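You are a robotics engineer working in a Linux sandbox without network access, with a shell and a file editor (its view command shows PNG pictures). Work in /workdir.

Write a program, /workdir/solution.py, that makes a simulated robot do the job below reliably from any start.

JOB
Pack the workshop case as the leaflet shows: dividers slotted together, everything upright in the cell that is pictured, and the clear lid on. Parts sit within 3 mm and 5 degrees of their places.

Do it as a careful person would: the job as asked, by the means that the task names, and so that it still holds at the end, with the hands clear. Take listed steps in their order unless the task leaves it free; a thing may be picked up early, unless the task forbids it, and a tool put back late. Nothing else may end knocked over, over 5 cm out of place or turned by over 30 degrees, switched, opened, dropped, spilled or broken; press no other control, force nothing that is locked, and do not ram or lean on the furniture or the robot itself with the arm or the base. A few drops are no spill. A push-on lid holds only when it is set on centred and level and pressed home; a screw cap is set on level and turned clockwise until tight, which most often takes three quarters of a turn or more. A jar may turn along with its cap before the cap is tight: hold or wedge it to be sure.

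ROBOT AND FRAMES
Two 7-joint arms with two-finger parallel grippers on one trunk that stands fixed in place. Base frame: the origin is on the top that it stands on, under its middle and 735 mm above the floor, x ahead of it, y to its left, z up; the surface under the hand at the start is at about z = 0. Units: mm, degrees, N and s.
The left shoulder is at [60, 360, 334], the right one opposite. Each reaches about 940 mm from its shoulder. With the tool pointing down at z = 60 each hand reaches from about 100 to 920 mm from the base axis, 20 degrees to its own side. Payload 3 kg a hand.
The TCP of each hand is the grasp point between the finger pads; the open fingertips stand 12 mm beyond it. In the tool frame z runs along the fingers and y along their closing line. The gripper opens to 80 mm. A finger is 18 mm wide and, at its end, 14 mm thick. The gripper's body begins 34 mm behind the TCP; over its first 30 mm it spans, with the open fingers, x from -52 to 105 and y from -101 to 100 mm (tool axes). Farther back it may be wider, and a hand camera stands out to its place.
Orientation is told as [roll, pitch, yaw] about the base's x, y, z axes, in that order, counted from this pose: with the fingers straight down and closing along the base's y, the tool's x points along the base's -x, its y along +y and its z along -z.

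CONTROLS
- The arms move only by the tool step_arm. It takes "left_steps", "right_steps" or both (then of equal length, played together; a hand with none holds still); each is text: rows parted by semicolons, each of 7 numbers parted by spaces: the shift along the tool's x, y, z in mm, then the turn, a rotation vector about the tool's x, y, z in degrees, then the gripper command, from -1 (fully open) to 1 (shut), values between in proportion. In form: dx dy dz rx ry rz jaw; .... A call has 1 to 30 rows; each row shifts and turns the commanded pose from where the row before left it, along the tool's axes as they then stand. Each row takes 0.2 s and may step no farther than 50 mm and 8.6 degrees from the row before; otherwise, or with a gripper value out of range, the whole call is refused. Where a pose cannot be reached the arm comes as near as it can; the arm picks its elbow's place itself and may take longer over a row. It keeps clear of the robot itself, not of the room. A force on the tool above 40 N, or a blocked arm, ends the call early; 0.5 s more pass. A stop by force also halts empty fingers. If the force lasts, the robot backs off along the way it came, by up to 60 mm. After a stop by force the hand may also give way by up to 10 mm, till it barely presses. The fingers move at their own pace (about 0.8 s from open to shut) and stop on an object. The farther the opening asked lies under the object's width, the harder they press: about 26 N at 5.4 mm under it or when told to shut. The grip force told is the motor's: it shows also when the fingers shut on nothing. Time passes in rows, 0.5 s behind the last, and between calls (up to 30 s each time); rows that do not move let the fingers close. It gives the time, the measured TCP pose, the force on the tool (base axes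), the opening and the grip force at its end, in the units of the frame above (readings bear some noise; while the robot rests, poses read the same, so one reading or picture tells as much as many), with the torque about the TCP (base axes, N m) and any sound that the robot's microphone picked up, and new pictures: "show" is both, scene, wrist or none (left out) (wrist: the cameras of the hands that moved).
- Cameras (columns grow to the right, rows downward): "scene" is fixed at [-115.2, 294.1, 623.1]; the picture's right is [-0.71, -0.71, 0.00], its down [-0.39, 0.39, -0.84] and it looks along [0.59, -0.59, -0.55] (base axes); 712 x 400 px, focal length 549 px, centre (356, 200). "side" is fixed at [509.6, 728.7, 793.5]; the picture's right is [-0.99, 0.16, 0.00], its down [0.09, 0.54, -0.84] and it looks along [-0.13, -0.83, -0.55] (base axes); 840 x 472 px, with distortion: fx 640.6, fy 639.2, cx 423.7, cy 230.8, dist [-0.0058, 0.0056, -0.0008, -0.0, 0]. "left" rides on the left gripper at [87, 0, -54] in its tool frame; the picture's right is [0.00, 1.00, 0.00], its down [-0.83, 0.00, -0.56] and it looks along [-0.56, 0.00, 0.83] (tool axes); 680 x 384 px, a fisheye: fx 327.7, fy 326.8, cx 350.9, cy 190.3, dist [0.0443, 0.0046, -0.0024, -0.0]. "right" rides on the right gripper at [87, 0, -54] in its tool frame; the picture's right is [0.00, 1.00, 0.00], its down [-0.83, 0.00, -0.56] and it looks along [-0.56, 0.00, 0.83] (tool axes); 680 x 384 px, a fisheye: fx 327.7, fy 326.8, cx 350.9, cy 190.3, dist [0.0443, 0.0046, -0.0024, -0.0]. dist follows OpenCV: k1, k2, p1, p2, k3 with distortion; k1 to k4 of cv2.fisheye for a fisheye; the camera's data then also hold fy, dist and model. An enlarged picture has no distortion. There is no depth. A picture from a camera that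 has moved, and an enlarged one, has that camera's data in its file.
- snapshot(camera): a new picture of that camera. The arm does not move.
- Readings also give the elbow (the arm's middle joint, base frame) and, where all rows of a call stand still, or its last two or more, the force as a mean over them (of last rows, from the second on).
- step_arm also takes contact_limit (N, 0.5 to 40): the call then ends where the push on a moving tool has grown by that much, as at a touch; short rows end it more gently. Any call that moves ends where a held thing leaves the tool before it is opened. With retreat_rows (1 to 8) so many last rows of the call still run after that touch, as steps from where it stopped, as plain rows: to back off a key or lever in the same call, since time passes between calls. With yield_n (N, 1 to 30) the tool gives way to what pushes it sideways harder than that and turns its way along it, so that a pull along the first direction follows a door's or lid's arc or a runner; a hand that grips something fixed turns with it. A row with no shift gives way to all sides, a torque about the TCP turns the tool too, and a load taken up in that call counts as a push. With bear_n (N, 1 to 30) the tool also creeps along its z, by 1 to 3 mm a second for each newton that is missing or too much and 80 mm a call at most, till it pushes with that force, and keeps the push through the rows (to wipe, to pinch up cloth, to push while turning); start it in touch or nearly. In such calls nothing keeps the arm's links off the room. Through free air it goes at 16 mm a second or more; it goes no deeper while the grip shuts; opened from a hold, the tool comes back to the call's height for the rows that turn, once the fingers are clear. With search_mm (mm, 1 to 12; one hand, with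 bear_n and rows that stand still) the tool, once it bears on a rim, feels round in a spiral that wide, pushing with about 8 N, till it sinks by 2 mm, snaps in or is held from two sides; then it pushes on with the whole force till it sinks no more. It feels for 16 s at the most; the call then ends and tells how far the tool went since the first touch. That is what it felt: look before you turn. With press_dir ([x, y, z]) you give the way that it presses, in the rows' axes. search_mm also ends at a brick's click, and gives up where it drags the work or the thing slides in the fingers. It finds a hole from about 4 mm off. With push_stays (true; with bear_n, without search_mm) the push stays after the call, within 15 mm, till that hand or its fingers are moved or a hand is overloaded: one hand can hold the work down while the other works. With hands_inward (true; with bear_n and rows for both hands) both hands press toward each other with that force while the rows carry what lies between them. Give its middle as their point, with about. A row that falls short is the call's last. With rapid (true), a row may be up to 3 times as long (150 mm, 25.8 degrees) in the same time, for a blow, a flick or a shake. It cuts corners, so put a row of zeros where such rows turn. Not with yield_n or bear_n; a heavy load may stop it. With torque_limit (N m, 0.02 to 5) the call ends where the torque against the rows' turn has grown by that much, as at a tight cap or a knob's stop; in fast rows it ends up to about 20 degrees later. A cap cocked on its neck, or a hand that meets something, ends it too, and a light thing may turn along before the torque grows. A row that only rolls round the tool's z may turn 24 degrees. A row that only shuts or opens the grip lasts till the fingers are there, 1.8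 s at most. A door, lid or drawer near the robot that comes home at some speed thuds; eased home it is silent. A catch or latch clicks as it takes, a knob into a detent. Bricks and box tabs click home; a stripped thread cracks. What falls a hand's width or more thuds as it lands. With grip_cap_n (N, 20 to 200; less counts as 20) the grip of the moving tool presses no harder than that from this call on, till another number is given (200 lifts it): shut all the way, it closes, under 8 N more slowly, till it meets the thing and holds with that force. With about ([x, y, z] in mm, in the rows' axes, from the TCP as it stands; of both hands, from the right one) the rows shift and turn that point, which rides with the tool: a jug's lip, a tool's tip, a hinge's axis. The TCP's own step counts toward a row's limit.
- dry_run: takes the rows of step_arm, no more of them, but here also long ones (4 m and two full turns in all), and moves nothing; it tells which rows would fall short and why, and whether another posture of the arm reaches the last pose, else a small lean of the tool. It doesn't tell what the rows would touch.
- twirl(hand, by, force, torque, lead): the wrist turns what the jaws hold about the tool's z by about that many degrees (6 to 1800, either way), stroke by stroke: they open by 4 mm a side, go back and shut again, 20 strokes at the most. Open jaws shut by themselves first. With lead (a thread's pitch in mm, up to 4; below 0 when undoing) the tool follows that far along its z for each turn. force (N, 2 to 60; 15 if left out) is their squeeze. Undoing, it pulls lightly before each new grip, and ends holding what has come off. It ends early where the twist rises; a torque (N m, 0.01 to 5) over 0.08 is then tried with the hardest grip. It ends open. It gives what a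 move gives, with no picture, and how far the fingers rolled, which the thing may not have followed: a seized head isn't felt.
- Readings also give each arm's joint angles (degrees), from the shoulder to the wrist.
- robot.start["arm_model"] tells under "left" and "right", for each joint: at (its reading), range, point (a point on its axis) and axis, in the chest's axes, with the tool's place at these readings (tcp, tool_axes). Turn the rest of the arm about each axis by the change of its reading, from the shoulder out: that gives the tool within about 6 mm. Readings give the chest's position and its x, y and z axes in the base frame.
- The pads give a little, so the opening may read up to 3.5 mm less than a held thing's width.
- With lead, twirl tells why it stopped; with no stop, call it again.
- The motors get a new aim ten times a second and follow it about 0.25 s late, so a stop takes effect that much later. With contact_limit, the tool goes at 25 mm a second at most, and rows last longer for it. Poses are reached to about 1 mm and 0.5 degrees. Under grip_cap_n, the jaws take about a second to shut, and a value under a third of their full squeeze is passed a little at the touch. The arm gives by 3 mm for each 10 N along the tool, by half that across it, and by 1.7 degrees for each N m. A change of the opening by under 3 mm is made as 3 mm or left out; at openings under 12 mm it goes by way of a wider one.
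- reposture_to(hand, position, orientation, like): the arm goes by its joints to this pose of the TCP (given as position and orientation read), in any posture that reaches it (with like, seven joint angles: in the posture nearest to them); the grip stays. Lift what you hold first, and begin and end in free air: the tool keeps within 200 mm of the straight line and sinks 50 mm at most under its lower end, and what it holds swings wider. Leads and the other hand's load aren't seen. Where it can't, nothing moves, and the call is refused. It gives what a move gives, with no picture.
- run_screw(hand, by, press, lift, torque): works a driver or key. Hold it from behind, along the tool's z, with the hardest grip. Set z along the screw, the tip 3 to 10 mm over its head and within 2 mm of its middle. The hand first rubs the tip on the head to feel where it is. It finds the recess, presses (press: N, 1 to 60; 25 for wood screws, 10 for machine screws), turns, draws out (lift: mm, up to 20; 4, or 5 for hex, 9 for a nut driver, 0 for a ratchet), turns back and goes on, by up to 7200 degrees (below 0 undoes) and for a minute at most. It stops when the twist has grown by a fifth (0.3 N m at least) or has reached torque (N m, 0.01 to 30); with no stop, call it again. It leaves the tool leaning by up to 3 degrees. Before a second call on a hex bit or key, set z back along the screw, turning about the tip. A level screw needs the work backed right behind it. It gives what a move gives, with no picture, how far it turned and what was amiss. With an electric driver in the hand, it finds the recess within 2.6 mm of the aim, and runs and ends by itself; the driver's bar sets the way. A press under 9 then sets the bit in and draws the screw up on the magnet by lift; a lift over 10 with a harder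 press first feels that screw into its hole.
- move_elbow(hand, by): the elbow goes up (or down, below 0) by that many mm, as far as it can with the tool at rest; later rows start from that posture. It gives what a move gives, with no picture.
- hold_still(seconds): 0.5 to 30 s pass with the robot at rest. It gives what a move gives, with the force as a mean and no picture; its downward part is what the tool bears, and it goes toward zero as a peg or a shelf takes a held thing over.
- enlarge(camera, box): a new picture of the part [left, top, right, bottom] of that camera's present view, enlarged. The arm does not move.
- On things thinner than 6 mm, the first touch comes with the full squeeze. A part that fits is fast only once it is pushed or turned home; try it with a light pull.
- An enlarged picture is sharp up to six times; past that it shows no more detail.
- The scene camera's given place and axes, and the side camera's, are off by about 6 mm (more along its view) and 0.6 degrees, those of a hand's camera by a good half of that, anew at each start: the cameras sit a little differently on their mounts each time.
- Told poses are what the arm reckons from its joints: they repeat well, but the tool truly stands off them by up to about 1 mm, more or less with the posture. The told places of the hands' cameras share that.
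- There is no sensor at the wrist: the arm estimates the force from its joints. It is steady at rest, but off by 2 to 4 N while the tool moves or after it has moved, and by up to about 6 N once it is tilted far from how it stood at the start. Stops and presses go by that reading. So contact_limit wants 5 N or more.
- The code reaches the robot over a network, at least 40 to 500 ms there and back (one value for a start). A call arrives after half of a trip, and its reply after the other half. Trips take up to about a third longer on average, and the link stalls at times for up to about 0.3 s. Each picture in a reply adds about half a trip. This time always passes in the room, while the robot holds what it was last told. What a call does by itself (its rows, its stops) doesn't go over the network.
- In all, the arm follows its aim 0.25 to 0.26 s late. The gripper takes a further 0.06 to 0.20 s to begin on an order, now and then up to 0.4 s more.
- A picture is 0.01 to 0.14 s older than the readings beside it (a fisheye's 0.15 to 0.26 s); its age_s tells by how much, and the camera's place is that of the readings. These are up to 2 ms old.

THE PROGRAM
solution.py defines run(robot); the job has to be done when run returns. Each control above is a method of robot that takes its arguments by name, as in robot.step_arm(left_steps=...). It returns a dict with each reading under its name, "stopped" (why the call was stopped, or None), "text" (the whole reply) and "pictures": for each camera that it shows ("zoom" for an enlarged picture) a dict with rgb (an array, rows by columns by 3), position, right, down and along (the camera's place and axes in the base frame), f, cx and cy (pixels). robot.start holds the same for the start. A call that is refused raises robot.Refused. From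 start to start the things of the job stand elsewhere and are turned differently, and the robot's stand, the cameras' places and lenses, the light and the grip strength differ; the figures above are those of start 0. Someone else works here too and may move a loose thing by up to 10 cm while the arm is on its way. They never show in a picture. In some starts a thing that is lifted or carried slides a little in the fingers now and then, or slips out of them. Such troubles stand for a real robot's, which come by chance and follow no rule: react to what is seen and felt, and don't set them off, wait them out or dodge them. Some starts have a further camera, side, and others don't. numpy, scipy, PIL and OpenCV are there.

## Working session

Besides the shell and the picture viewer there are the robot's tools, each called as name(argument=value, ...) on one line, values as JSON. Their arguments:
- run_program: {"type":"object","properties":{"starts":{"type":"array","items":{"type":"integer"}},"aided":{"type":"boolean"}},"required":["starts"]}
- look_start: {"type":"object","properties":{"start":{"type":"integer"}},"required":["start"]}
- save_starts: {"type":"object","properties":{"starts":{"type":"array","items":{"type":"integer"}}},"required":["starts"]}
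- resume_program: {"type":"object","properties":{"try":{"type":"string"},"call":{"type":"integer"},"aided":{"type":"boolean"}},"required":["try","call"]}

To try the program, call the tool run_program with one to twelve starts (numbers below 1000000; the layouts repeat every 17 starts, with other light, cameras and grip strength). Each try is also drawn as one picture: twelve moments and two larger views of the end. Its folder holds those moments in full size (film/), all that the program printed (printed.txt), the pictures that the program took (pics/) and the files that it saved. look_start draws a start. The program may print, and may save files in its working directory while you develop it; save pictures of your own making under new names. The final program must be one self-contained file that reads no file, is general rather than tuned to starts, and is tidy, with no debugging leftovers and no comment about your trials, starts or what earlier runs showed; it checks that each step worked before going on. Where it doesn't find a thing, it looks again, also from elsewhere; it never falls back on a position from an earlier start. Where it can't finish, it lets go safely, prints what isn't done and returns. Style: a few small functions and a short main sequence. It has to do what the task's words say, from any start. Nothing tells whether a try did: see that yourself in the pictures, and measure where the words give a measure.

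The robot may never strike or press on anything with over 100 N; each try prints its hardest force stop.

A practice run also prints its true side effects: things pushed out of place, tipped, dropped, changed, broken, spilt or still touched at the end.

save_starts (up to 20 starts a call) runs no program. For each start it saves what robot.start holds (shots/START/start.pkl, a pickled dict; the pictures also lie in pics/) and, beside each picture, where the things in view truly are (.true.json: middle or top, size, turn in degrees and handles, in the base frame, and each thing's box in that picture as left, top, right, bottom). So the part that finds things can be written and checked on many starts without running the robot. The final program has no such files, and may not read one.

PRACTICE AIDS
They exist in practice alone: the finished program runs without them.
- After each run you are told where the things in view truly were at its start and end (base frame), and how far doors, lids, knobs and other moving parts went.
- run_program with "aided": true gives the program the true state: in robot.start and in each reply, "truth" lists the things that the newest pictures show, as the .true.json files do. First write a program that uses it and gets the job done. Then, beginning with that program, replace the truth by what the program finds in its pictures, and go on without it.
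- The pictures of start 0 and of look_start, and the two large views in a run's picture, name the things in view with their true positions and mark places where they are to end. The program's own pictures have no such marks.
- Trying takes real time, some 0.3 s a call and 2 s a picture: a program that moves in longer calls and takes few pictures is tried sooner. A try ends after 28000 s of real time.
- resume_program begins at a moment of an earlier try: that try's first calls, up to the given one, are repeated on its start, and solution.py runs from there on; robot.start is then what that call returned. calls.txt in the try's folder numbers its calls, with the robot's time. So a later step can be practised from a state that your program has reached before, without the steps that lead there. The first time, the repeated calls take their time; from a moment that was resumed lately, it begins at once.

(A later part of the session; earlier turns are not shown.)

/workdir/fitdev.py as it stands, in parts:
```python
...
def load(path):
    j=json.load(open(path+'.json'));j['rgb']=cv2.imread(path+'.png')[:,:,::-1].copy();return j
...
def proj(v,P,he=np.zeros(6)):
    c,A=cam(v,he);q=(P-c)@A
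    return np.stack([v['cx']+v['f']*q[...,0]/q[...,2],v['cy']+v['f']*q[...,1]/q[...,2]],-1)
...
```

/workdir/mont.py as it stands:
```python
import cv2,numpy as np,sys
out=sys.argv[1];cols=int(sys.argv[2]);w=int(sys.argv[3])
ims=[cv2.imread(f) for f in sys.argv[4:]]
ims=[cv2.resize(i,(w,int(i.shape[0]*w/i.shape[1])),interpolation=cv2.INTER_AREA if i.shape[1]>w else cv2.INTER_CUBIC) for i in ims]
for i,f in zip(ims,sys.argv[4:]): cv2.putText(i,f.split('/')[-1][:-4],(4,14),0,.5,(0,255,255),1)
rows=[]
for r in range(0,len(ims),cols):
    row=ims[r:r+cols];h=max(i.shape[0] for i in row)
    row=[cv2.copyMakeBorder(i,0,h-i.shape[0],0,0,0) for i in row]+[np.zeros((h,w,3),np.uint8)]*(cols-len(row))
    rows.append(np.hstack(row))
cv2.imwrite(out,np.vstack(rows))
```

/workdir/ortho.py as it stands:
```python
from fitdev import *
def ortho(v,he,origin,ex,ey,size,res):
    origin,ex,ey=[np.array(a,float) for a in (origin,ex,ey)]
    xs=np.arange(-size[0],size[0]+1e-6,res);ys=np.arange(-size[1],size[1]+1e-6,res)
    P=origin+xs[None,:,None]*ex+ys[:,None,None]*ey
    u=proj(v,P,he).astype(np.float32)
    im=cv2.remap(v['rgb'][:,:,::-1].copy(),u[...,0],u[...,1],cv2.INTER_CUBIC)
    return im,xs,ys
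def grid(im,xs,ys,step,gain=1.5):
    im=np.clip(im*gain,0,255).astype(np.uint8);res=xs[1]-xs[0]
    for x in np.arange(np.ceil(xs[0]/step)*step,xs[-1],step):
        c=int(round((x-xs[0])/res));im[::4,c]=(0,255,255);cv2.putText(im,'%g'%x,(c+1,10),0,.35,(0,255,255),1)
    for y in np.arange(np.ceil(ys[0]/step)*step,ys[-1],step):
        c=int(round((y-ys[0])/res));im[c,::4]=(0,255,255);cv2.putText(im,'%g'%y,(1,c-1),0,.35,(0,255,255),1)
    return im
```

run_program(starts=[0,1,2,3,4,5,6,7,8,9,10,11], aided=true)

```text
start 0: the program ran to its end; ended at 21 s after 15 calls; force stops 0; side effects: none; picture: runs/011_start0/film.png
truly, at the start (base frame, mm): workshop case middle [307.0, -370.0, 25.0], turned -90.0 degrees; long divider middle [402.0, -205.0, 22.0], turned 0.0 degrees; short divider middle [457.0, -155.0, 22.0], turned 0.0 degrees; short divider middle [457.0, -105.0, 22.0], turned 0.0 degrees; short divider middle [322.0, -155.0, 22.0], turned 0.0 degrees; pink note cube middle [492.0, -550.0, 31.0], turned -90.0 degrees; yellow note cube middle [327.0, -632.0, 31.0], turned -90.0 degrees; green note cube middle [242.0, -550.0, 31.0], turned -90.0 degrees; blue note cube middle [492.0, -632.0, 31.0], turned -90.0 degrees; pin tub middle [409.0, -632.0, 31.0], turned -90.0 degrees; timer middle [327.0, -550.0, 28.0], turned -90.0 degrees; magnet tub middle [232.0, -102.0, 31.0], turned -90.0 degrees; red sticker roll middle [409.0, -550.0, 19.0], turned -90.0 degrees; green sticker roll middle [242.0, -632.0, 19.0], turned -90.0 degrees; clear lid middle [467.0, -370.0, 37.0], turned -90.0 degrees; blue ink cartridge middle [487.0, 15.0, 60.0], turned -90.0 degrees
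truly, at the end (base frame, mm): workshop case middle [307.0, -370.0, 25.0], turned -90.0 degrees; long divider middle [402.0, -205.0, 22.0], turned 0.0 degrees; short divider middle [457.0, -155.0, 22.0], turned 0.0 degrees; short divider middle [457.0, -105.0, 22.0], turned 0.0 degrees; short divider middle [322.0, -155.0, 22.0], turned 0.0 degrees; pink note cube middle [492.0, -550.0, 31.0], turned -90.0 degrees; yellow note cube middle [327.0, -632.0, 31.0], turned -90.0 degrees; green note cube middle [242.0, -550.0, 31.0], turned -90.0 degrees; blue note cube middle [492.0, -632.0, 31.0], turned -90.0 degrees; pin tub middle [409.0, -632.0, 31.0], turned -90.0 degrees; timer middle [327.0, -550.0, 28.0], turned -90.0 degrees; magnet tub middle [232.0, -102.0, 31.0], turned -90.0 degrees; red sticker roll middle [409.0, -550.0, 19.0], turned -90.0 degrees; green sticker roll middle [242.0, -632.0, 19.0], turned -90.0 degrees; clear lid middle [467.0, -370.0, 37.0], turned -90.0 degrees; green work board middle [367.0, -370.0, 9.0], turned -90.0 degrees
{'stopped': None, 'text': 'every row is in reach', 'every row is in reach': ''}
{'stopped': None, 'text': 'every row is in reach', 'every row is in reach': ''}

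start 1: the program ran to its end; ended at 20 s after 15 calls; force stops 0; side effects: none; picture: runs/011_start1/film.png
truly, at the start (base frame, mm): workshop case middle [250.0, -363.0, 25.0], turned -89.0 degrees; long divider middle [343.0, -197.0, 22.0], turned 1.0 degrees; short divider middle [397.0, -146.0, 22.0], turned 1.0 degrees; short divider middle [396.0, -96.0, 22.0], turned 1.0 degrees; short divider middle [262.0, -148.0, 22.0], turned 1.0 degrees; pink note cube middle [437.0, -541.0, 31.0], turned -89.0 degrees; yellow note cube middle [273.0, -625.0, 31.0], turned -89.0 degrees; green note cube middle [187.0, -544.0, 31.0], turned -89.0 degrees; blue note cube middle [438.0, -623.0, 31.0], turned -89.0 degrees; pin tub middle [355.0, -624.0, 31.0], turned -89.0 degrees; timer middle [272.0, -543.0, 28.0], turned -89.0 degrees; magnet tub middle [171.0, -96.0, 31.0], turned -89.0 degrees; red sticker roll middle [354.0, -542.0, 19.0], turned -89.0 degrees; green sticker roll middle [188.0, -626.0, 19.0], turned -89.0 degrees; clear lid middle [410.0, -361.0, 37.0], turned -89.0 degrees; blue ink cartridge middle [487.0, 15.0, 60.0], turned -90.0 degrees
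truly, at the end (base frame, mm): workshop case middle [250.0, -363.0, 25.0], turned -89.0 degrees; long divider middle [343.0, -197.0, 22.0], turned 1.0 degrees; short divider middle [397.0, -146.0, 22.0], turned 1.0 degrees; short divider middle [396.0, -96.0, 22.0], turned 1.0 degrees; short divider middle [262.0, -148.0, 22.0], turned 1.0 degrees; pink note cube middle [437.0, -541.0, 31.0], turned -89.0 degrees; yellow note cube middle [273.0, -625.0, 31.0], turned -89.0 degrees; green note cube middle [187.0, -544.0, 31.0], turned -89.0 degrees; blue note cube middle [438.0, -623.0, 31.0], turned -89.0 degrees; pin tub middle [355.0, -624.0, 31.0], turned -89.0 degrees; timer middle [272.0, -543.0, 28.0], turned -89.0 degrees; magnet tub middle [171.0, -96.0, 31.0], turned -89.0 degrees; red sticker roll middle [354.0, -542.0, 19.0], turned -89.0 degrees; green sticker roll middle [188.0, -626.0, 19.0], turned -89.0 degrees; clear lid middle [410.0, -361.0, 37.0], turned -89.0 degrees; green work board middle [310.0, -362.0, 9.0], turned -89.0 degrees
{'stopped': None, 'text': 'every row is in reach', 'every row is in reach': ''}
{'stopped': None, 'text': 'every row is in reach', 'every row is in reach': ''}

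start 2: the program ran to its end; ended at 19 s after 15 calls; force stops 0; side effects: none; picture: runs/011_start2/film.png
truly, at the start (base frame, mm): workshop case middle [287.0, -369.0, 25.0], turned -89.0 degrees; long divider middle [379.0, -203.0, 22.0], turned 1.0 degrees; short divider middle [433.0, -152.0, 22.0], turned 1.0 degrees; short divider middle [432.0, -102.0, 22.0], turned 1.0 degrees; short divider middle [298.0, -154.0, 22.0], turned 1.0 degrees; pink note cube middle [475.0, -546.0, 31.0], turned -89.0 degrees; yellow note cube middle [312.0, -631.0, 31.0], turned -89.0 degrees; green note cube middle [225.0, -550.0, 31.0], turned -89.0 degrees; blue note cube middle [477.0, -628.0, 31.0], turned -89.0 degrees; pin tub middle [394.0, -629.0, 31.0], turned -89.0 degrees; timer middle [310.0, -549.0, 28.0], turned -89.0 degrees; magnet tub middle [207.0, -103.0, 31.0], turned -89.0 degrees; red sticker roll middle [392.0, -547.0, 19.0], turned -89.0 degrees; green sticker roll middle [227.0, -632.0, 19.0], turned -89.0 degrees; clear lid middle [447.0, -366.0, 37.0], turned -89.0 degrees; blue ink cartridge middle [487.0, 15.0, 60.0], turned -90.0 degrees
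truly, at the end (base frame, mm): workshop case middle [287.0, -369.0, 25.0], turned -89.0 degrees; long divider middle [379.0, -203.0, 22.0], turned 1.0 degrees; short divider middle [433.0, -152.0, 22.0], turned 1.0 degrees; short divider middle [432.0, -102.0, 22.0], turned 1.0 degrees; short divider middle [298.0, -154.0, 22.0], turned 1.0 degrees; pink note cube middle [475.0, -546.0, 31.0], turned -89.0 degrees; yellow note cube middle [312.0, -631.0, 31.0], turned -89.0 degrees; green note cube middle [225.0, -550.0, 31.0], turned -89.0 degrees; blue note cube middle [477.0, -628.0, 31.0], turned -89.0 degrees; pin tub middle [394.0, -629.0, 31.0], turned -89.0 degrees; timer middle [310.0, -549.0, 28.0], turned -89.0 degrees; magnet tub middle [207.0, -103.0, 31.0], turned -89.0 degrees; red sticker roll middle [392.0, -547.0, 19.0], turned -89.0 degrees; green sticker roll middle [227.0, -632.0, 19.0], turned -89.0 degrees; clear lid middle [447.0, -366.0, 37.0], turned -89.0 degrees; green work board middle [347.0, -368.0, 9.0], turned -89.0 degrees
{'stopped': None, 'text': 'every row is in reach', 'every row is in reach': ''}
{'stopped': None, 'text': 'every row is in reach', 'every row is in reach': ''}

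start 3: the program ran to its end; ended at 17 s after 15 calls; force stops 0; side effects: none; picture: runs/011_start3/film.png
truly, at the start (base frame, mm): workshop case middle [298.0, -374.0, 25.0], turned -88.0 degrees; long divider middle [389.0, -207.0, 22.0], turned 2.0 degrees; short divider middle [442.0, -155.0, 22.0], turned 2.0 degrees; short divider middle [441.0, -105.0, 22.0], turned 2.0 degrees; short divider middle [307.0, -159.0, 22.0], turned 2.0 degrees; pink note cube middle [488.0, -549.0, 31.0], turned -88.0 degrees; yellow note cube middle [326.0, -636.0, 31.0], turned -88.0 degrees; green note cube middle [238.0, -556.0, 31.0], turned -88.0 degrees; blue note cube middle [490.0, -631.0, 31.0], turned -88.0 degrees; pin tub middle [407.0, -633.0, 31.0], turned -88.0 degrees; timer middle [323.0, -554.0, 28.0], turned -88.0 degrees; magnet tub middle [216.0, -109.0, 31.0], turned -88.0 degrees; red sticker roll middle [405.0, -551.0, 19.0], turned -88.0 degrees; green sticker roll middle [241.0, -638.0, 19.0], turned -88.0 degrees; clear lid middle [458.0, -370.0, 37.0], turned -88.0 degrees; blue ink cartridge middle [487.0, 15.0, 60.0], turned -90.0 degrees
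truly, at the end (base frame, mm): workshop case middle [298.0, -374.0, 25.0], turned -88.0 degrees; long divider middle [389.0, -207.0, 22.0], turned 2.0 degrees; short divider middle [442.0, -155.0, 22.0], turned 2.0 degrees; short divider middle [441.0, -105.0, 22.0], turned 2.0 degrees; short divider middle [307.0, -159.0, 22.0], turned 2.0 degrees; pink note cube middle [488.0, -549.0, 31.0], turned -88.0 degrees; yellow note cube middle [326.0, -636.0, 31.0], turned -88.0 degrees; green note cube middle [238.0, -556.0, 31.0], turned -88.0 degrees; blue note cube middle [490.0, -631.0, 31.0], turned -88.0 degrees; pin tub middle [407.0, -633.0, 31.0], turned -88.0 degrees; timer middle [323.0, -554.0, 28.0], turned -88.0 degrees; magnet tub middle [216.0, -109.0, 31.0], turned -88.0 degrees; red sticker roll middle [405.0, -551.0, 19.0], turned -88.0 degrees; green sticker roll middle [241.0, -638.0, 19.0], turned -88.0 degrees; clear lid middle [458.0, -370.0, 37.0], turned -88.0 degrees; green work board middle [358.0, -373.0, 9.0], turned -88.0 degrees
{'stopped': None, 'text': 'every row is in reach', 'every row is in reach': ''}
{'stopped': None, 'text': 'every row is in reach', 'every row is in reach': ''}

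start 4: the program ran to its end; ended at 17 s after 15 calls; force stops 0; side effects: none; picture: runs/011_start4/film.png
truly, at the start (base frame, mm): workshop case middle [263.0, -375.0, 25.0], turned -88.0 degrees; long divider middle [353.0, -207.0, 22.0], turned 2.0 degrees; short divider middle [407.0, -156.0, 22.0], turned 2.0 degrees; short divider middle [406.0, -106.0, 22.0], turned 2.0 degrees; short divider middle [272.0, -160.0, 22.0], turned 2.0 degrees; pink note cube middle [453.0, -550.0, 31.0], turned -88.0 degrees; yellow note cube middle [291.0, -636.0, 31.0], turned -88.0 degrees; green note cube middle [204.0, -557.0, 31.0], turned -88.0 degrees; blue note cube middle [456.0, -631.0, 31.0], turned -88.0 degrees; pin tub middle [373.0, -634.0, 31.0], turned -88.0 degrees; timer middle [289.0, -554.0, 28.0], turned -88.0 degrees; magnet tub middle [181.0, -109.0, 31.0], turned -88.0 degrees; red sticker roll middle [370.0, -552.0, 19.0], turned -88.0 degrees; green sticker roll middle [206.0, -639.0, 19.0], turned -88.0 degrees; clear lid middle [423.0, -370.0, 37.0], turned -88.0 degrees; blue ink cartridge middle [487.0, 15.0, 60.0], turned -90.0 degrees
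truly, at the end (base frame, mm): workshop case middle [263.0, -375.0, 25.0], turned -88.0 degrees; long divider middle [353.0, -207.0, 22.0], turned 2.0 degrees; short divider middle [407.0, -156.0, 22.0], turned 2.0 degrees; short divider middle [406.0, -106.0, 22.0], turned 2.0 degrees; short divider middle [272.0, -160.0, 22.0], turned 2.0 degrees; pink note cube middle [453.0, -550.0, 31.0], turned -88.0 degrees; yellow note cube middle [291.0, -636.0, 31.0], turned -88.0 degrees; green note cube middle [204.0, -557.0, 31.0], turned -88.0 degrees; blue note cube middle [456.0, -631.0, 31.0], turned -88.0 degrees; pin tub middle [373.0, -634.0, 31.0], turned -88.0 degrees; timer middle [289.0, -554.0, 28.0], turned -88.0 degrees; magnet tub middle [181.0, -109.0, 31.0], turned -88.0 degrees; red sticker roll middle [370.0, -552.0, 19.0], turned -88.0 degrees; green sticker roll middle [206.0, -639.0, 19.0], turned -88.0 degrees; clear lid middle [423.0, -370.0, 37.0], turned -88.0 degrees; green work board middle [323.0, -373.0, 9.0], turned -88.0 degrees
{'stopped': None, 'text': 'every row is in reach', 'every row is in reach': ''}
{'stopped': None, 'text': 'every row is in reach', 'every row is in reach': ''}

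start 5: the program ran to its end; ended at 18 s after 15 calls; force stops 0; side effects: none; picture: runs/011_start5/film.png
truly, at the start (base frame, mm): workshop case middle [290.0, -375.0, 25.0], turned -89.0 degrees; long divider middle [382.0, -208.0, 22.0], turned 1.0 degrees; short divider middle [436.0, -157.0, 22.0], turned 1.0 degrees; short divider middle [435.0, -107.0, 22.0], turned 1.0 degrees; short divider middle [301.0, -159.0, 22.0], turned 1.0 degrees; pink note cube middle [478.0, -551.0, 31.0], turned -89.0 degrees; yellow note cube middle [314.0, -636.0, 31.0], turned -89.0 degrees; green note cube middle [228.0, -556.0, 31.0], turned -89.0 degrees; blue note cube middle [479.0, -633.0, 31.0], turned -89.0 degrees; pin tub middle [396.0, -635.0, 31.0], turned -89.0 degrees; timer middle [313.0, -554.0, 28.0], turned -89.0 degrees; magnet tub middle [210.0, -108.0, 31.0], turned -89.0 degrees; red sticker roll middle [395.0, -553.0, 19.0], turned -89.0 degrees; green sticker roll middle [229.0, -638.0, 19.0], turned -89.0 degrees; clear lid middle [450.0, -372.0, 37.0], turned -89.0 degrees; blue ink cartridge middle [487.0, 15.0, 60.0], turned -90.0 degrees
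truly, at the end (base frame, mm): workshop case middle [290.0, -375.0, 25.0], turned -89.0 degrees; long divider middle [382.0, -208.0, 22.0], turned 1.0 degrees; short divider middle [436.0, -157.0, 22.0], turned 1.0 degrees; short divider middle [435.0, -107.0, 22.0], turned 1.0 degrees; short divider middle [301.0, -159.0, 22.0], turned 1.0 degrees; pink note cube middle [478.0, -551.0, 31.0], turned -89.0 degrees; yellow note cube middle [314.0, -636.0, 31.0], turned -89.0 degrees; green note cube middle [228.0, -556.0, 31.0], turned -89.0 degrees; blue note cube middle [479.0, -633.0, 31.0], turned -89.0 degrees; pin tub middle [396.0, -635.0, 31.0], turned -89.0 degrees; timer middle [313.0, -554.0, 28.0], turned -89.0 degrees; magnet tub middle [210.0, -108.0, 31.0], turned -89.0 degrees; red sticker roll middle [395.0, -553.0, 19.0], turned -89.0 degrees; green sticker roll middle [229.0, -638.0, 19.0], turned -89.0 degrees; clear lid middle [450.0, -372.0, 37.0], turned -89.0 degrees; green work board middle [350.0, -373.0, 9.0], turned -89.0 degrees
{'stopped': None, 'text': 'every row is in reach', 'every row is in reach': ''}
{'stopped': None, 'text': 'every row is in reach', 'every row is in reach': ''}

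start 6: the program ran to its end; ended at 18 s after 15 calls; force stops 0; side effects: none; picture: runs/011_start6/film.png
truly, at the start (base frame, mm): workshop case middle [307.0, -370.0, 25.0], turned -90.0 degrees; long divider middle [402.0, -205.0, 22.0], turned 0.0 degrees; short divider middle [457.0, -155.0, 22.0], turned 0.0 degrees; short divider middle [457.0, -105.0, 22.0], turned 0.0 degrees; short divider middle [322.0, -155.0, 22.0], turned 0.0 degrees; pink note cube middle [492.0, -550.0, 31.0], turned -90.0 degrees; yellow note cube middle [327.0, -632.0, 31.0], turned -90.0 degrees; green note cube middle [242.0, -550.0, 31.0], turned -90.0 degrees; blue note cube middle [492.0, -632.0, 31.0], turned -90.0 degrees; pin tub middle [409.0, -632.0, 31.0], turned -90.0 degrees; timer middle [327.0, -550.0, 28.0], turned -90.0 degrees; magnet tub middle [232.0, -102.0, 31.0], turned -90.0 degrees; red sticker roll middle [409.0, -550.0, 19.0], turned -90.0 degrees; green sticker roll middle [242.0, -632.0, 19.0], turned -90.0 degrees; clear lid middle [467.0, -370.0, 37.0], turned -90.0 degrees; blue ink cartridge middle [487.0, 15.0, 60.0], turned -90.0 degrees
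truly, at the end (base frame, mm): workshop case middle [307.0, -370.0, 25.0], turned -90.0 degrees; long divider middle [402.0, -205.0, 22.0], turned 0.0 degrees; short divider middle [457.0, -155.0, 22.0], turned 0.0 degrees; short divider middle [457.0, -105.0, 22.0], turned 0.0 degrees; short divider middle [322.0, -155.0, 22.0], turned 0.0 degrees; pink note cube middle [492.0, -550.0, 31.0], turned -90.0 degrees; yellow note cube middle [327.0, -632.0, 31.0], turned -90.0 degrees; green note cube middle [242.0, -550.0, 31.0], turned -90.0 degrees; blue note cube middle [492.0, -632.0, 31.0], turned -90.0 degrees; pin tub middle [409.0, -632.0, 31.0], turned -90.0 degrees; timer middle [327.0, -550.0, 28.0], turned -90.0 degrees; magnet tub middle [232.0, -102.0, 31.0], turned -90.0 degrees; red sticker roll middle [409.0, -550.0, 19.0], turned -90.0 degrees; green sticker roll middle [242.0, -632.0, 19.0], turned -90.0 degrees; clear lid middle [467.0, -370.0, 37.0], turned -90.0 degrees; green work board middle [367.0, -370.0, 9.0], turned -90.0 degrees
{'stopped': None, 'text': 'every row is in reach', 'every row is in reach': ''}
{'stopped': None, 'text': 'every row is in reach', 'every row is in reach': ''}

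start 7: the program ran to its end; ended at 17 s after 15 calls; force stops 0; side effects: none; picture: runs/011_start7/film.png
truly, at the start (base frame, mm): workshop case middle [307.0, -370.0, 25.0], turned -90.0 degrees; long divider middle [402.0, -205.0, 22.0], turned 0.0 degrees; short divider middle [457.0, -155.0, 22.0], turned 0.0 degrees; short divider middle [457.0, -105.0, 22.0], turned 0.0 degrees; short divider middle [322.0, -155.0, 22.0], turned 0.0 degrees; pink note cube middle [492.0, -550.0, 31.0], turned -90.0 degrees; yellow note cube middle [327.0, -632.0, 31.0], turned -90.0 degrees; green note cube middle [242.0, -550.0, 31.0], turned -90.0 degrees; blue note cube middle [492.0, -632.0, 31.0], turned -90.0 degrees; pin tub middle [409.0, -632.0, 31.0], turned -90.0 degrees; timer middle [327.0, -550.0, 28.0], turned -90.0 degrees; magnet tub middle [232.0, -102.0, 31.0], turned -90.0 degrees; red sticker roll middle [409.0, -550.0, 19.0], turned -90.0 degrees; green sticker roll middle [242.0, -632.0, 19.0], turned -90.0 degrees; clear lid middle [467.0, -370.0, 37.0], turned -90.0 degrees; blue ink cartridge middle [487.0, 15.0, 60.0], turned -90.0 degrees
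truly, at the end (base frame, mm): workshop case middle [307.0, -370.0, 25.0], turned -90.0 degrees; long divider middle [402.0, -205.0, 22.0], turned 0.0 degrees; short divider middle [457.0, -155.0, 22.0], turned 0.0 degrees; short divider middle [457.0, -105.0, 22.0], turned 0.0 degrees; short divider middle [322.0, -155.0, 22.0], turned 0.0 degrees; pink note cube middle [492.0, -550.0, 31.0], turned -90.0 degrees; yellow note cube middle [327.0, -632.0, 31.0], turned -90.0 degrees; green note cube middle [242.0, -550.0, 31.0], turned -90.0 degrees; blue note cube middle [492.0, -632.0, 31.0], turned -90.0 degrees; pin tub middle [409.0, -632.0, 31.0], turned -90.0 degrees; timer middle [327.0, -550.0, 28.0], turned -90.0 degrees; magnet tub middle [232.0, -102.0, 31.0], turned -90.0 degrees; red sticker roll middle [409.0, -550.0, 19.0], turned -90.0 degrees; green sticker roll middle [242.0, -632.0, 19.0], turned -90.0 degrees; clear lid middle [467.0, -370.0, 37.0], turned -90.0 degrees; green work board middle [367.0, -370.0, 9.0], turned -90.0 degrees
{'stopped': None, 'text': 'every row is in reach', 'every row is in reach': ''}
{'stopped': None, 'text': 'every row is in reach', 'every row is in reach': ''}

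start 8: the program ran to its end; ended at 16 s after 15 calls; force stops 0; side effects: none; picture: runs/011_start8/film.png
truly, at the start (base frame, mm): workshop case middle [307.0, -370.0, 25.0], turned -90.0 degrees; long divider middle [402.0, -205.0, 22.0], turned 0.0 degrees; short divider middle [457.0, -155.0, 22.0], turned 0.0 degrees; short divider middle [457.0, -105.0, 22.0], turned 0.0 degrees; short divider middle [322.0, -155.0, 22.0], turned 0.0 degrees; pink note cube middle [492.0, -550.0, 31.0], turned -90.0 degrees; yellow note cube middle [327.0, -632.0, 31.0], turned -90.0 degrees; green note cube middle [242.0, -550.0, 31.0], turned -90.0 degrees; blue note cube middle [492.0, -632.0, 31.0], turned -90.0 degrees; pin tub middle [409.0, -632.0, 31.0], turned -90.0 degrees; timer middle [327.0, -550.0, 28.0], turned -90.0 degrees; magnet tub middle [232.0, -102.0, 31.0], turned -90.0 degrees; red sticker roll middle [409.0, -550.0, 19.0], turned -90.0 degrees; green sticker roll middle [242.0, -632.0, 19.0], turned -90.0 degrees; clear lid middle [467.0, -370.0, 37.0], turned -90.0 degrees; blue ink cartridge middle [487.0, 15.0, 60.0], turned -90.0 degrees
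truly, at the end (base frame, mm): workshop case middle [307.0, -370.0, 25.0], turned -90.0 degrees; long divider middle [402.0, -205.0, 22.0], turned 0.0 degrees; short divider middle [457.0, -155.0, 22.0], turned 0.0 degrees; short divider middle [457.0, -105.0, 22.0], turned 0.0 degrees; short divider middle [322.0, -155.0, 22.0], turned 0.0 degrees; pink note cube middle [492.0, -550.0, 31.0], turned -90.0 degrees; yellow note cube middle [327.0, -632.0, 31.0], turned -90.0 degrees; green note cube middle [242.0, -550.0, 31.0], turned -90.0 degrees; blue note cube middle [492.0, -632.0, 31.0], turned -90.0 degrees; pin tub middle [409.0, -632.0, 31.0], turned -90.0 degrees; timer middle [327.0, -550.0, 28.0], turned -90.0 degrees; magnet tub middle [232.0, -102.0, 31.0], turned -90.0 degrees; red sticker roll middle [409.0, -550.0, 19.0], turned -90.0 degrees; green sticker roll middle [242.0, -632.0, 19.0], turned -90.0 degrees; clear lid middle [467.0, -370.0, 37.0], turned -90.0 degrees; green work board middle [367.0, -370.0, 9.0], turned -90.0 degrees
{'stopped': None, 'text': 'every row is in reach', 'every row is in reach': ''}
{'stopped': None, 'text': 'every row is in reach', 'every row is in reach': ''}

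start 9: the program ran to its end; ended at 17 s after 15 calls; force stops 0; side effects: none; picture: runs/011_start9/film.png
truly, at the start (base frame, mm): workshop case middle [307.0, -370.0, 25.0], turned -90.0 degrees; long divider middle [402.0, -205.0, 22.0], turned 0.0 degrees; short divider middle [457.0, -155.0, 22.0], turned 0.0 degrees; short divider middle [457.0, -105.0, 22.0], turned 0.0 degrees; short divider middle [322.0, -155.0, 22.0], turned 0.0 degrees; pink note cube middle [492.0, -550.0, 31.0], turned -90.0 degrees; yellow note cube middle [327.0, -632.0, 31.0], turned -90.0 degrees; green note cube middle [242.0, -550.0, 31.0], turned -90.0 degrees; blue note cube middle [492.0, -632.0, 31.0], turned -90.0 degrees; pin tub middle [409.0, -632.0, 31.0], turned -90.0 degrees; timer middle [327.0, -550.0, 28.0], turned -90.0 degrees; magnet tub middle [232.0, -102.0, 31.0], turned -90.0 degrees; red sticker roll middle [409.0, -550.0, 19.0], turned -90.0 degrees; green sticker roll middle [242.0, -632.0, 19.0], turned -90.0 degrees; clear lid middle [467.0, -370.0, 37.0], turned -90.0 degrees; blue ink cartridge middle [487.0, 15.0, 60.0], turned -90.0 degrees
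truly, at the end (base frame, mm): workshop case middle [307.0, -370.0, 25.0], turned -90.0 degrees; long divider middle [402.0, -205.0, 22.0], turned 0.0 degrees; short divider middle [457.0, -155.0, 22.0], turned 0.0 degrees; short divider middle [457.0, -105.0, 22.0], turned 0.0 degrees; short divider middle [322.0, -155.0, 22.0], turned 0.0 degrees; pink note cube middle [492.0, -550.0, 31.0], turned -90.0 degrees; yellow note cube middle [327.0, -632.0, 31.0], turned -90.0 degrees; green note cube middle [242.0, -550.0, 31.0], turned -90.0 degrees; blue note cube middle [492.0, -632.0, 31.0], turned -90.0 degrees; pin tub middle [409.0, -632.0, 31.0], turned -90.0 degrees; timer middle [327.0, -550.0, 28.0], turned -90.0 degrees; magnet tub middle [232.0, -102.0, 31.0], turned -90.0 degrees; red sticker roll middle [409.0, -550.0, 19.0], turned -90.0 degrees; green sticker roll middle [242.0, -632.0, 19.0], turned -90.0 degrees; clear lid middle [467.0, -370.0, 37.0], turned -90.0 degrees; green work board middle [367.0, -370.0, 9.0], turned -90.0 degrees
{'stopped': None, 'text': 'every row is in reach', 'every row is in reach': ''}
{'stopped': None, 'text': 'every row is in reach', 'every row is in reach': ''}

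start 10: the program ran to its end; ended at 16 s after 15 calls; force stops 0; side effects: none; picture: runs/011_start10/film.png
truly, at the start (base frame, mm): workshop case middle [307.0, -370.0, 25.0], turned -90.0 degrees; long divider middle [402.0, -205.0, 22.0], turned 0.0 degrees; short divider middle [457.0, -155.0, 22.0], turned 0.0 degrees; short divider middle [457.0, -105.0, 22.0], turned 0.0 degrees; short divider middle [322.0, -155.0, 22.0], turned 0.0 degrees; pink note cube middle [492.0, -550.0, 31.0], turned -90.0 degrees; yellow note cube middle [327.0, -632.0, 31.0], turned -90.0 degrees; green note cube middle [242.0, -550.0, 31.0], turned -90.0 degrees; blue note cube middle [492.0, -632.0, 31.0], turned -90.0 degrees; pin tub middle [409.0, -632.0, 31.0], turned -90.0 degrees; timer middle [327.0, -550.0, 28.0], turned -90.0 degrees; magnet tub middle [232.0, -102.0, 31.0], turned -90.0 degrees; red sticker roll middle [409.0, -550.0, 19.0], turned -90.0 degrees; green sticker roll middle [242.0, -632.0, 19.0], turned -90.0 degrees; clear lid middle [467.0, -370.0, 37.0], turned -90.0 degrees; blue ink cartridge middle [487.0, 15.0, 60.0], turned -90.0 degrees
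truly, at the end (base frame, mm): workshop case middle [307.0, -370.0, 25.0], turned -90.0 degrees; long divider middle [402.0, -205.0, 22.0], turned 0.0 degrees; short divider middle [457.0, -155.0, 22.0], turned 0.0 degrees; short divider middle [457.0, -105.0, 22.0], turned 0.0 degrees; short divider middle [322.0, -155.0, 22.0], turned 0.0 degrees; pink note cube middle [492.0, -550.0, 31.0], turned -90.0 degrees; yellow note cube middle [327.0, -632.0, 31.0], turned -90.0 degrees; green note cube middle [242.0, -550.0, 31.0], turned -90.0 degrees; blue note cube middle [492.0, -632.0, 31.0], turned -90.0 degrees; pin tub middle [409.0, -632.0, 31.0], turned -90.0 degrees; timer middle [327.0, -550.0, 28.0], turned -90.0 degrees; magnet tub middle [232.0, -102.0, 31.0], turned -90.0 degrees; red sticker roll middle [409.0, -550.0, 19.0], turned -90.0 degrees; green sticker roll middle [242.0, -632.0, 19.0], turned -90.0 degrees; clear lid middle [467.0, -370.0, 37.0], turned -90.0 degrees; green work board middle [367.0, -370.0, 9.0], turned -90.0 degrees
{'stopped': None, 'text': 'every row is in reach', 'every row is in reach': ''}
{'stopped': None, 'text': 'every row is in reach', 'every row is in reach': ''}

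start 11: the program ran to its end; ended at 21 s after 15 calls; force stops 0; side effects: none; picture: runs/011_start11/film.png
truly, at the start (base frame, mm): workshop case middle [307.0, -370.0, 25.0], turned -90.0 degrees; long divider middle [402.0, -205.0, 22.0], turned 0.0 degrees; short divider middle [457.0, -155.0, 22.0], turned 0.0 degrees; short divider middle [457.0, -105.0, 22.0], turned 0.0 degrees; short divider middle [322.0, -155.0, 22.0], turned 0.0 degrees; pink note cube middle [492.0, -550.0, 31.0], turned -90.0 degrees; yellow note cube middle [327.0, -632.0, 31.0], turned -90.0 degrees; green note cube middle [242.0, -550.0, 31.0], turned -90.0 degrees; blue note cube middle [492.0, -632.0, 31.0], turned -90.0 degrees; pin tub middle [409.0, -632.0, 31.0], turned -90.0 degrees; timer middle [327.0, -550.0, 28.0], turned -90.0 degrees; magnet tub middle [232.0, -102.0, 31.0], turned -90.0 degrees; red sticker roll middle [409.0, -550.0, 19.0], turned -90.0 degrees; green sticker roll middle [242.0, -632.0, 19.0], turned -90.0 degrees; clear lid middle [467.0, -370.0, 37.0], turned -90.0 degrees; blue ink cartridge middle [487.0, 15.0, 60.0], turned -90.0 degrees
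truly, at the end (base frame, mm): workshop case middle [307.0, -370.0, 25.0], turned -90.0 degrees; long divider middle [402.0, -205.0, 22.0], turned 0.0 degrees; short divider middle [457.0, -155.0, 22.0], turned 0.0 degrees; short divider middle [457.0, -105.0, 22.0], turned 0.0 degrees; short divider middle [322.0, -155.0, 22.0], turned 0.0 degrees; pink note cube middle [492.0, -550.0, 31.0], turned -90.0 degrees; yellow note cube middle [327.0, -632.0, 31.0], turned -90.0 degrees; green note cube middle [242.0, -550.0, 31.0], turned -90.0 degrees; blue note cube middle [492.0, -632.0, 31.0], turned -90.0 degrees; pin tub middle [409.0, -632.0, 31.0], turned -90.0 degrees; timer middle [327.0, -550.0, 28.0], turned -90.0 degrees; magnet tub middle [232.0, -102.0, 31.0], turned -90.0 degrees; red sticker roll middle [409.0, -550.0, 19.0], turned -90.0 degrees; green sticker roll middle [242.0, -632.0, 19.0], turned -90.0 degrees; clear lid middle [467.0, -370.0, 37.0], turned -90.0 degrees; green work board middle [367.0, -370.0, 9.0], turned -90.0 degrees
{'stopped': None, 'text': 'every row is in reach', 'every row is in reach': ''}
{'stopped': None, 'text': 'every row is in reach', 'every row is in reach': ''}
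```

```bash
cd /workdir; ls runs/011_start0/pics; python3 -c "
import json;j=json.load(open('runs/011_start0/pics/003_zoom.json'));print(j)"; python3 mont.py v/a.png 3 600 runs/011_start1/pics/0*_zoom.png;  python3 mont.py v/b.png 4 450 runs/011_start{0,1,2,3,4,5,6,7,8,9,10,11}/pics/003_zoom.png
```

```text
000_left.json
000_left.png
000_right.json
000_right.png
000_scene.json
000_scene.png
000_side.json
000_side.png
003_zoom.json
003_zoom.png
006_zoom.json
006_zoom.png
008_zoom.json
008_zoom.png
011_zoom.json
011_zoom.png
013_zoom.json
013_zoom.png
016_zoom.json
016_zoom.png
{'position': [320.6, -539.9, 401.4], 'right': [-0.0016, 1.0, 0.0006], 'down': [0.9692, 0.0013, 0.2462], 'along': [0.2462, 0.001, -0.9692], 'f': 414.4, 'cx': 341.6, 'cy': 340.4, 'age_s': 0.224}
```

View /workdir/v/a.png

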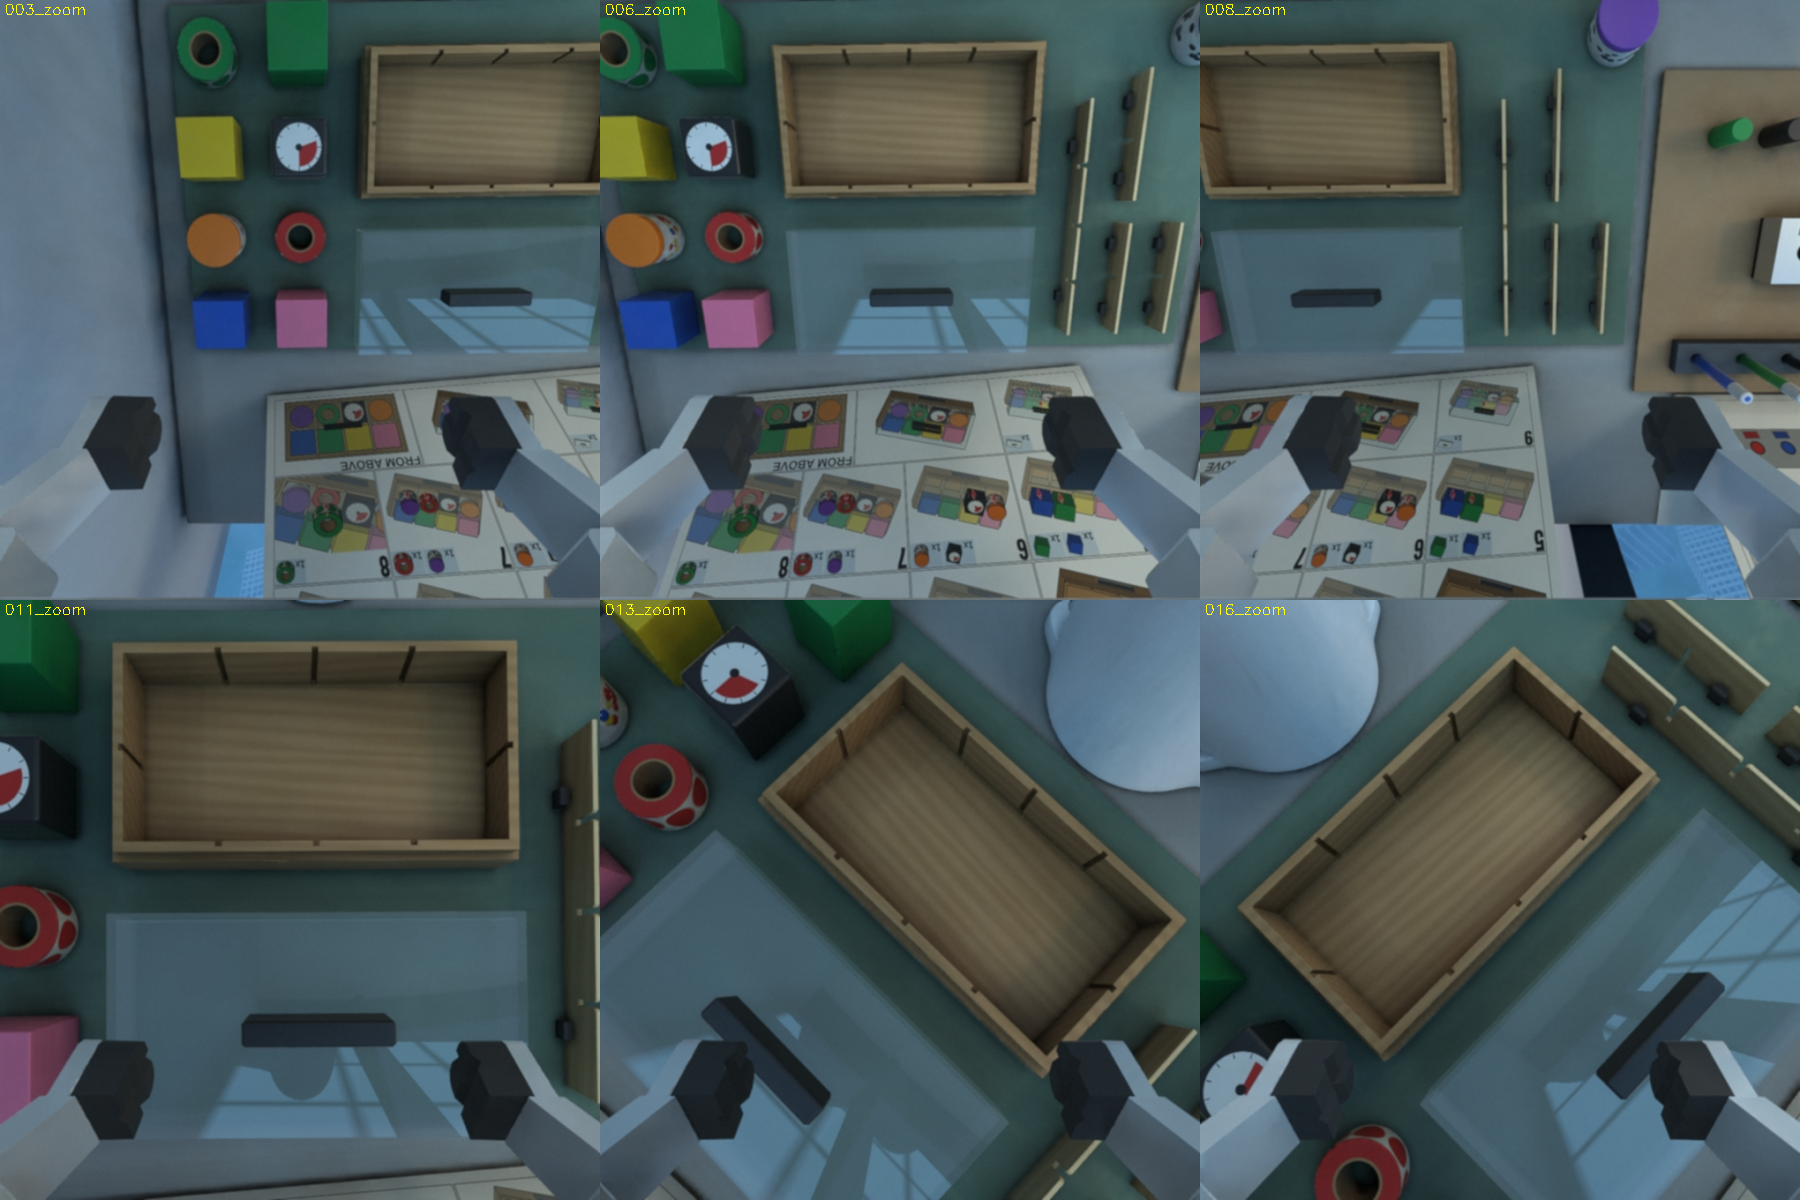

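View /workdir/v/b.png

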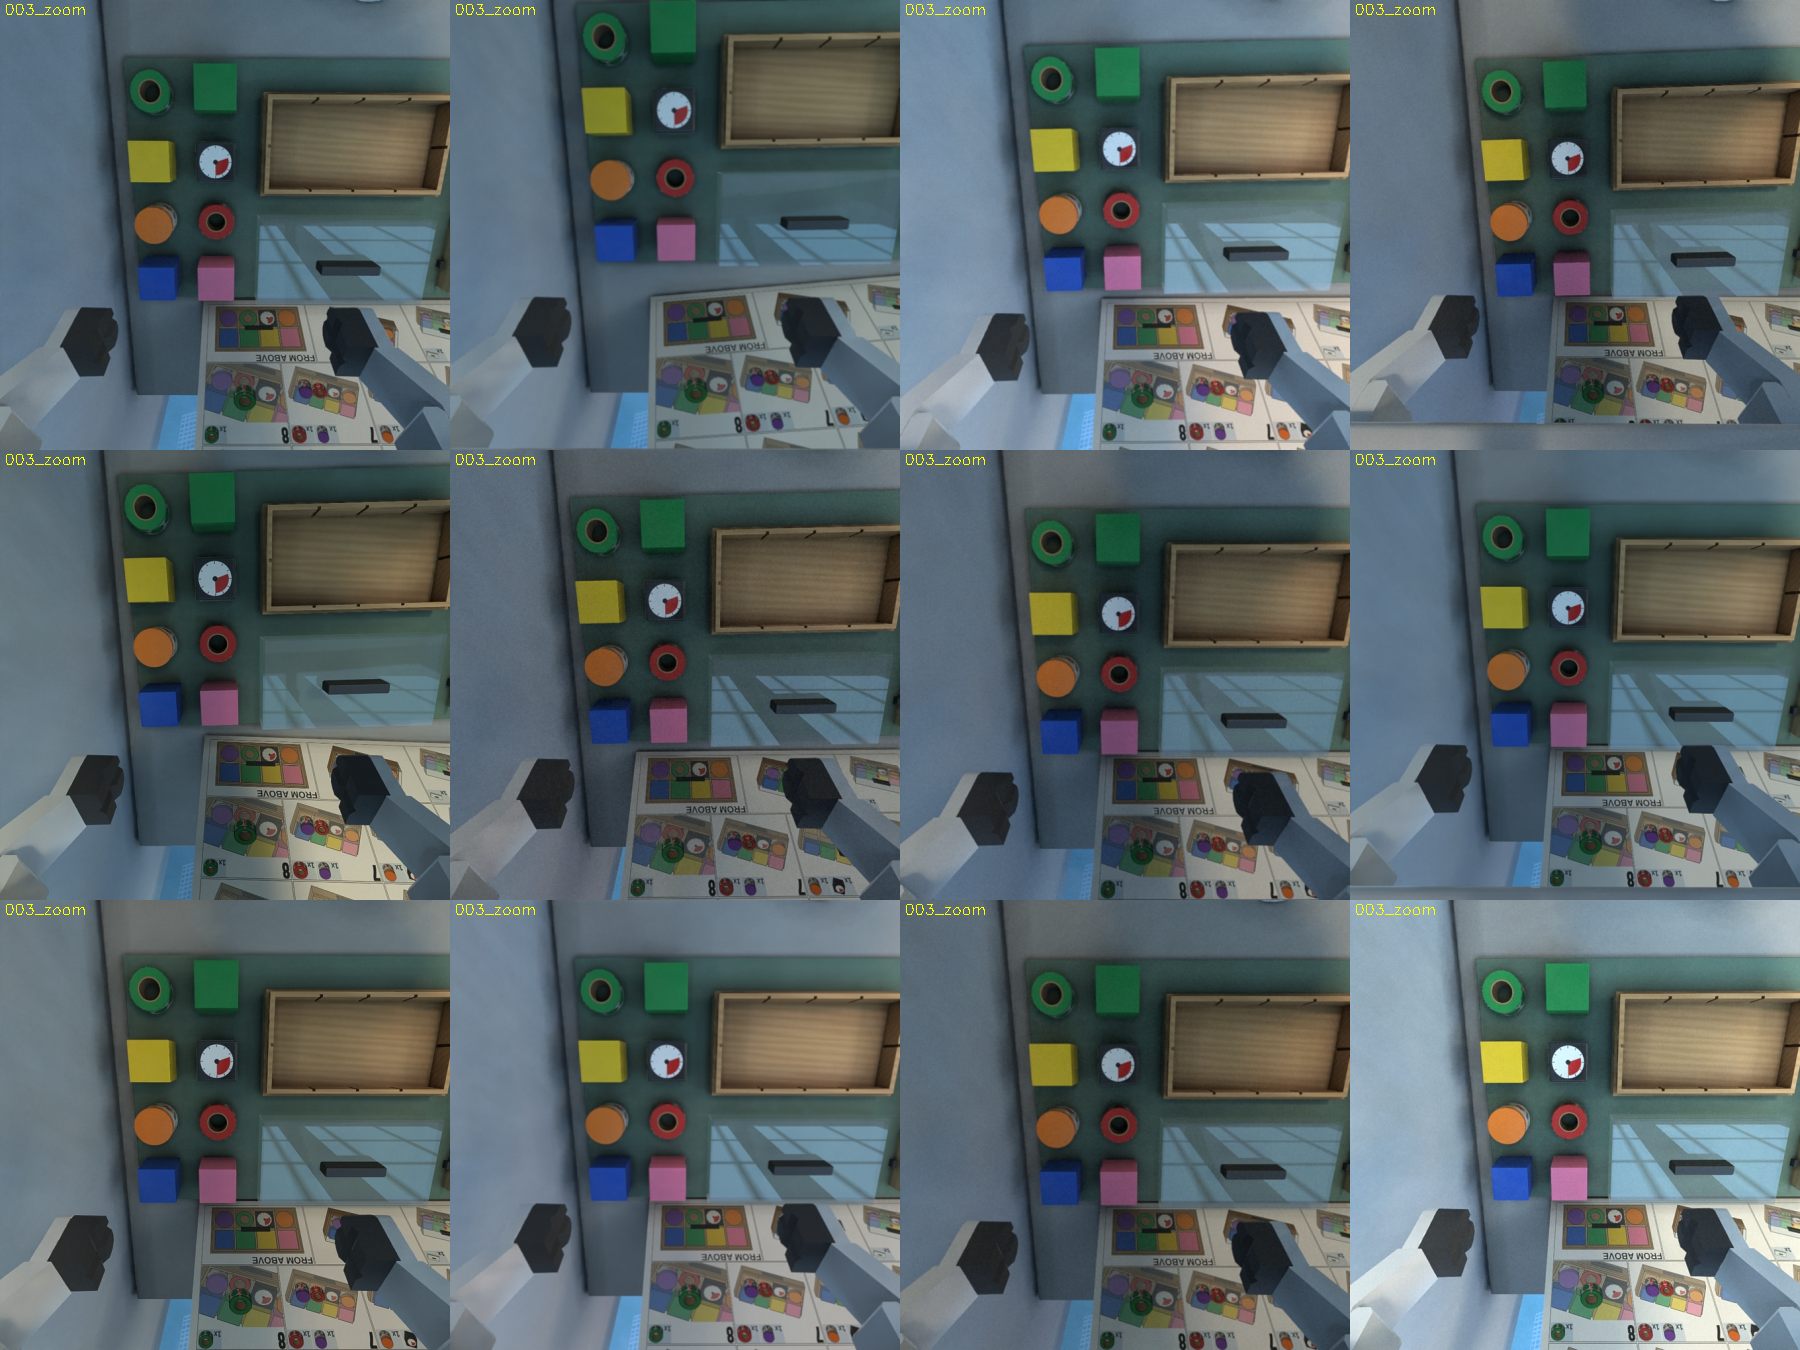

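```bash
cd /workdir; cat > d1.py <<'EOF'
from fitdev import *
from ortho import *
import glob
np.set_printoptions(precision=2,suppress=True,linewidth=200)
def views(s): return [load(f[:-4]) for f in sorted(glob.glob(f'runs/011_start{s}/pics/*_zoom.png'))]
def truth(s):
    T={}
    for f in glob.glob(f'shots/{s}/pics/*.true.json'):
        for t in json.load(open(f))['things']: T[(t['name'],tuple(t['centre']))]=t
    return list(T.values())
if __name__=='__main__':
  out={}
  for s in range(12):
    V=views(s)
    for t in truth(s):
        n=t['name'];c=np.array([*t['centre'][:2],t['foot_top_z'][1]])
        if 'divider' in n or 'ink' in n: continue
        if 'roll' in n: c[0]+=20
        if 'timer' in n: c[:2]-=8
        v=V[0] if c[1]<-450 else V[1] if c[1]<-250 else V[2]
        u=proj(v,c).astype(int)
        if u.min()<3: continue
        rgb=np.median(v['rgb'][u[1]-2:u[1]+3,u[0]-2:u[0]+3].reshape(-1,3),0)
        out.setdefault(n,[]).append(rgb)
    u=proj(V[1],np.array([truth(s)[0]['centre'][0]*0+375,-470-15,8.])).astype(int)
    out.setdefault('median',[]).append(np.median(V[1]['rgb'].reshape(-1,3),0))
  for n,a in out.items():
    a=np.array(a);h=cv2.cvtColor(a[None].astype(np.float32)/255,cv2.COLOR_RGB2HSV)[0]
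    print(n.ljust(20),np.median(a,0),'hsv',h.min(0),h.max(0))
  ims=[]
  for s in range(7):
    V=views(s);he=np.zeros(6)
    im,xs,ys=ortho(V[0],he,(500,-620,0),(0,1,0),(1,0,0),(110,90),.5);a=grid(im,xs-620,ys+500,20)
    im,xs,ys=ortho(V[2],he,(500,-170,0),(0,1,0),(1,0,0),(110,90),.5);b=grid(im,xs-170,ys+500,20)
    ims.append(np.hstack([a,b]))
  ims.append(ims[0]*0)
  cv2.imwrite('v/a.png',np.vstack([np.hstack(ims[i:i+2]) for i in range(0,8,2)]))
EOF
python3 d1.py
```

```text
workshop case        [121. 109.  83.] hsv [34.    0.27  0.42] [45.45  0.4   0.65]
yellow note cube     [146.5 141.5  42. ] hsv [52.32  0.68  0.51] [62.73  0.76  0.85]
green note cube      [25.5 93.  59.5] hsv [144.71   0.7    0.33] [152.17   0.75   0.55]
blue note cube       [ 27.5  58.5 136. ] hsv [222.12   0.77   0.47] [223.47   0.83   0.77]
pin tub              [146.   89.   43.5] hsv [24.95  0.66  0.51] [28.24  0.74  0.83]
timer                [138.5 171.  189.5] hsv [189.23   0.15   0.65] [207.43   0.3    1.  ]
magnet tub           [129.5  95.5 180.5] hsv [253.41   0.42   0.58] [269.58   0.55   0.89]
red sticker roll     [101.   43.5  43.5] hsv [7.06 0.36 0.29] [359.2    0.67   0.63]
green sticker roll   [31.  94.5 57. ] hsv [140.     0.49   0.24] [162.     0.74   0.57]
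clear lid            [42.5 54.  62.5] hsv [202.86   0.13   0.15] [216.     0.44   0.31]
median               [82.5 96.5 91.5] hsv [110.77   0.12   0.35] [180.     0.19   0.49]
```

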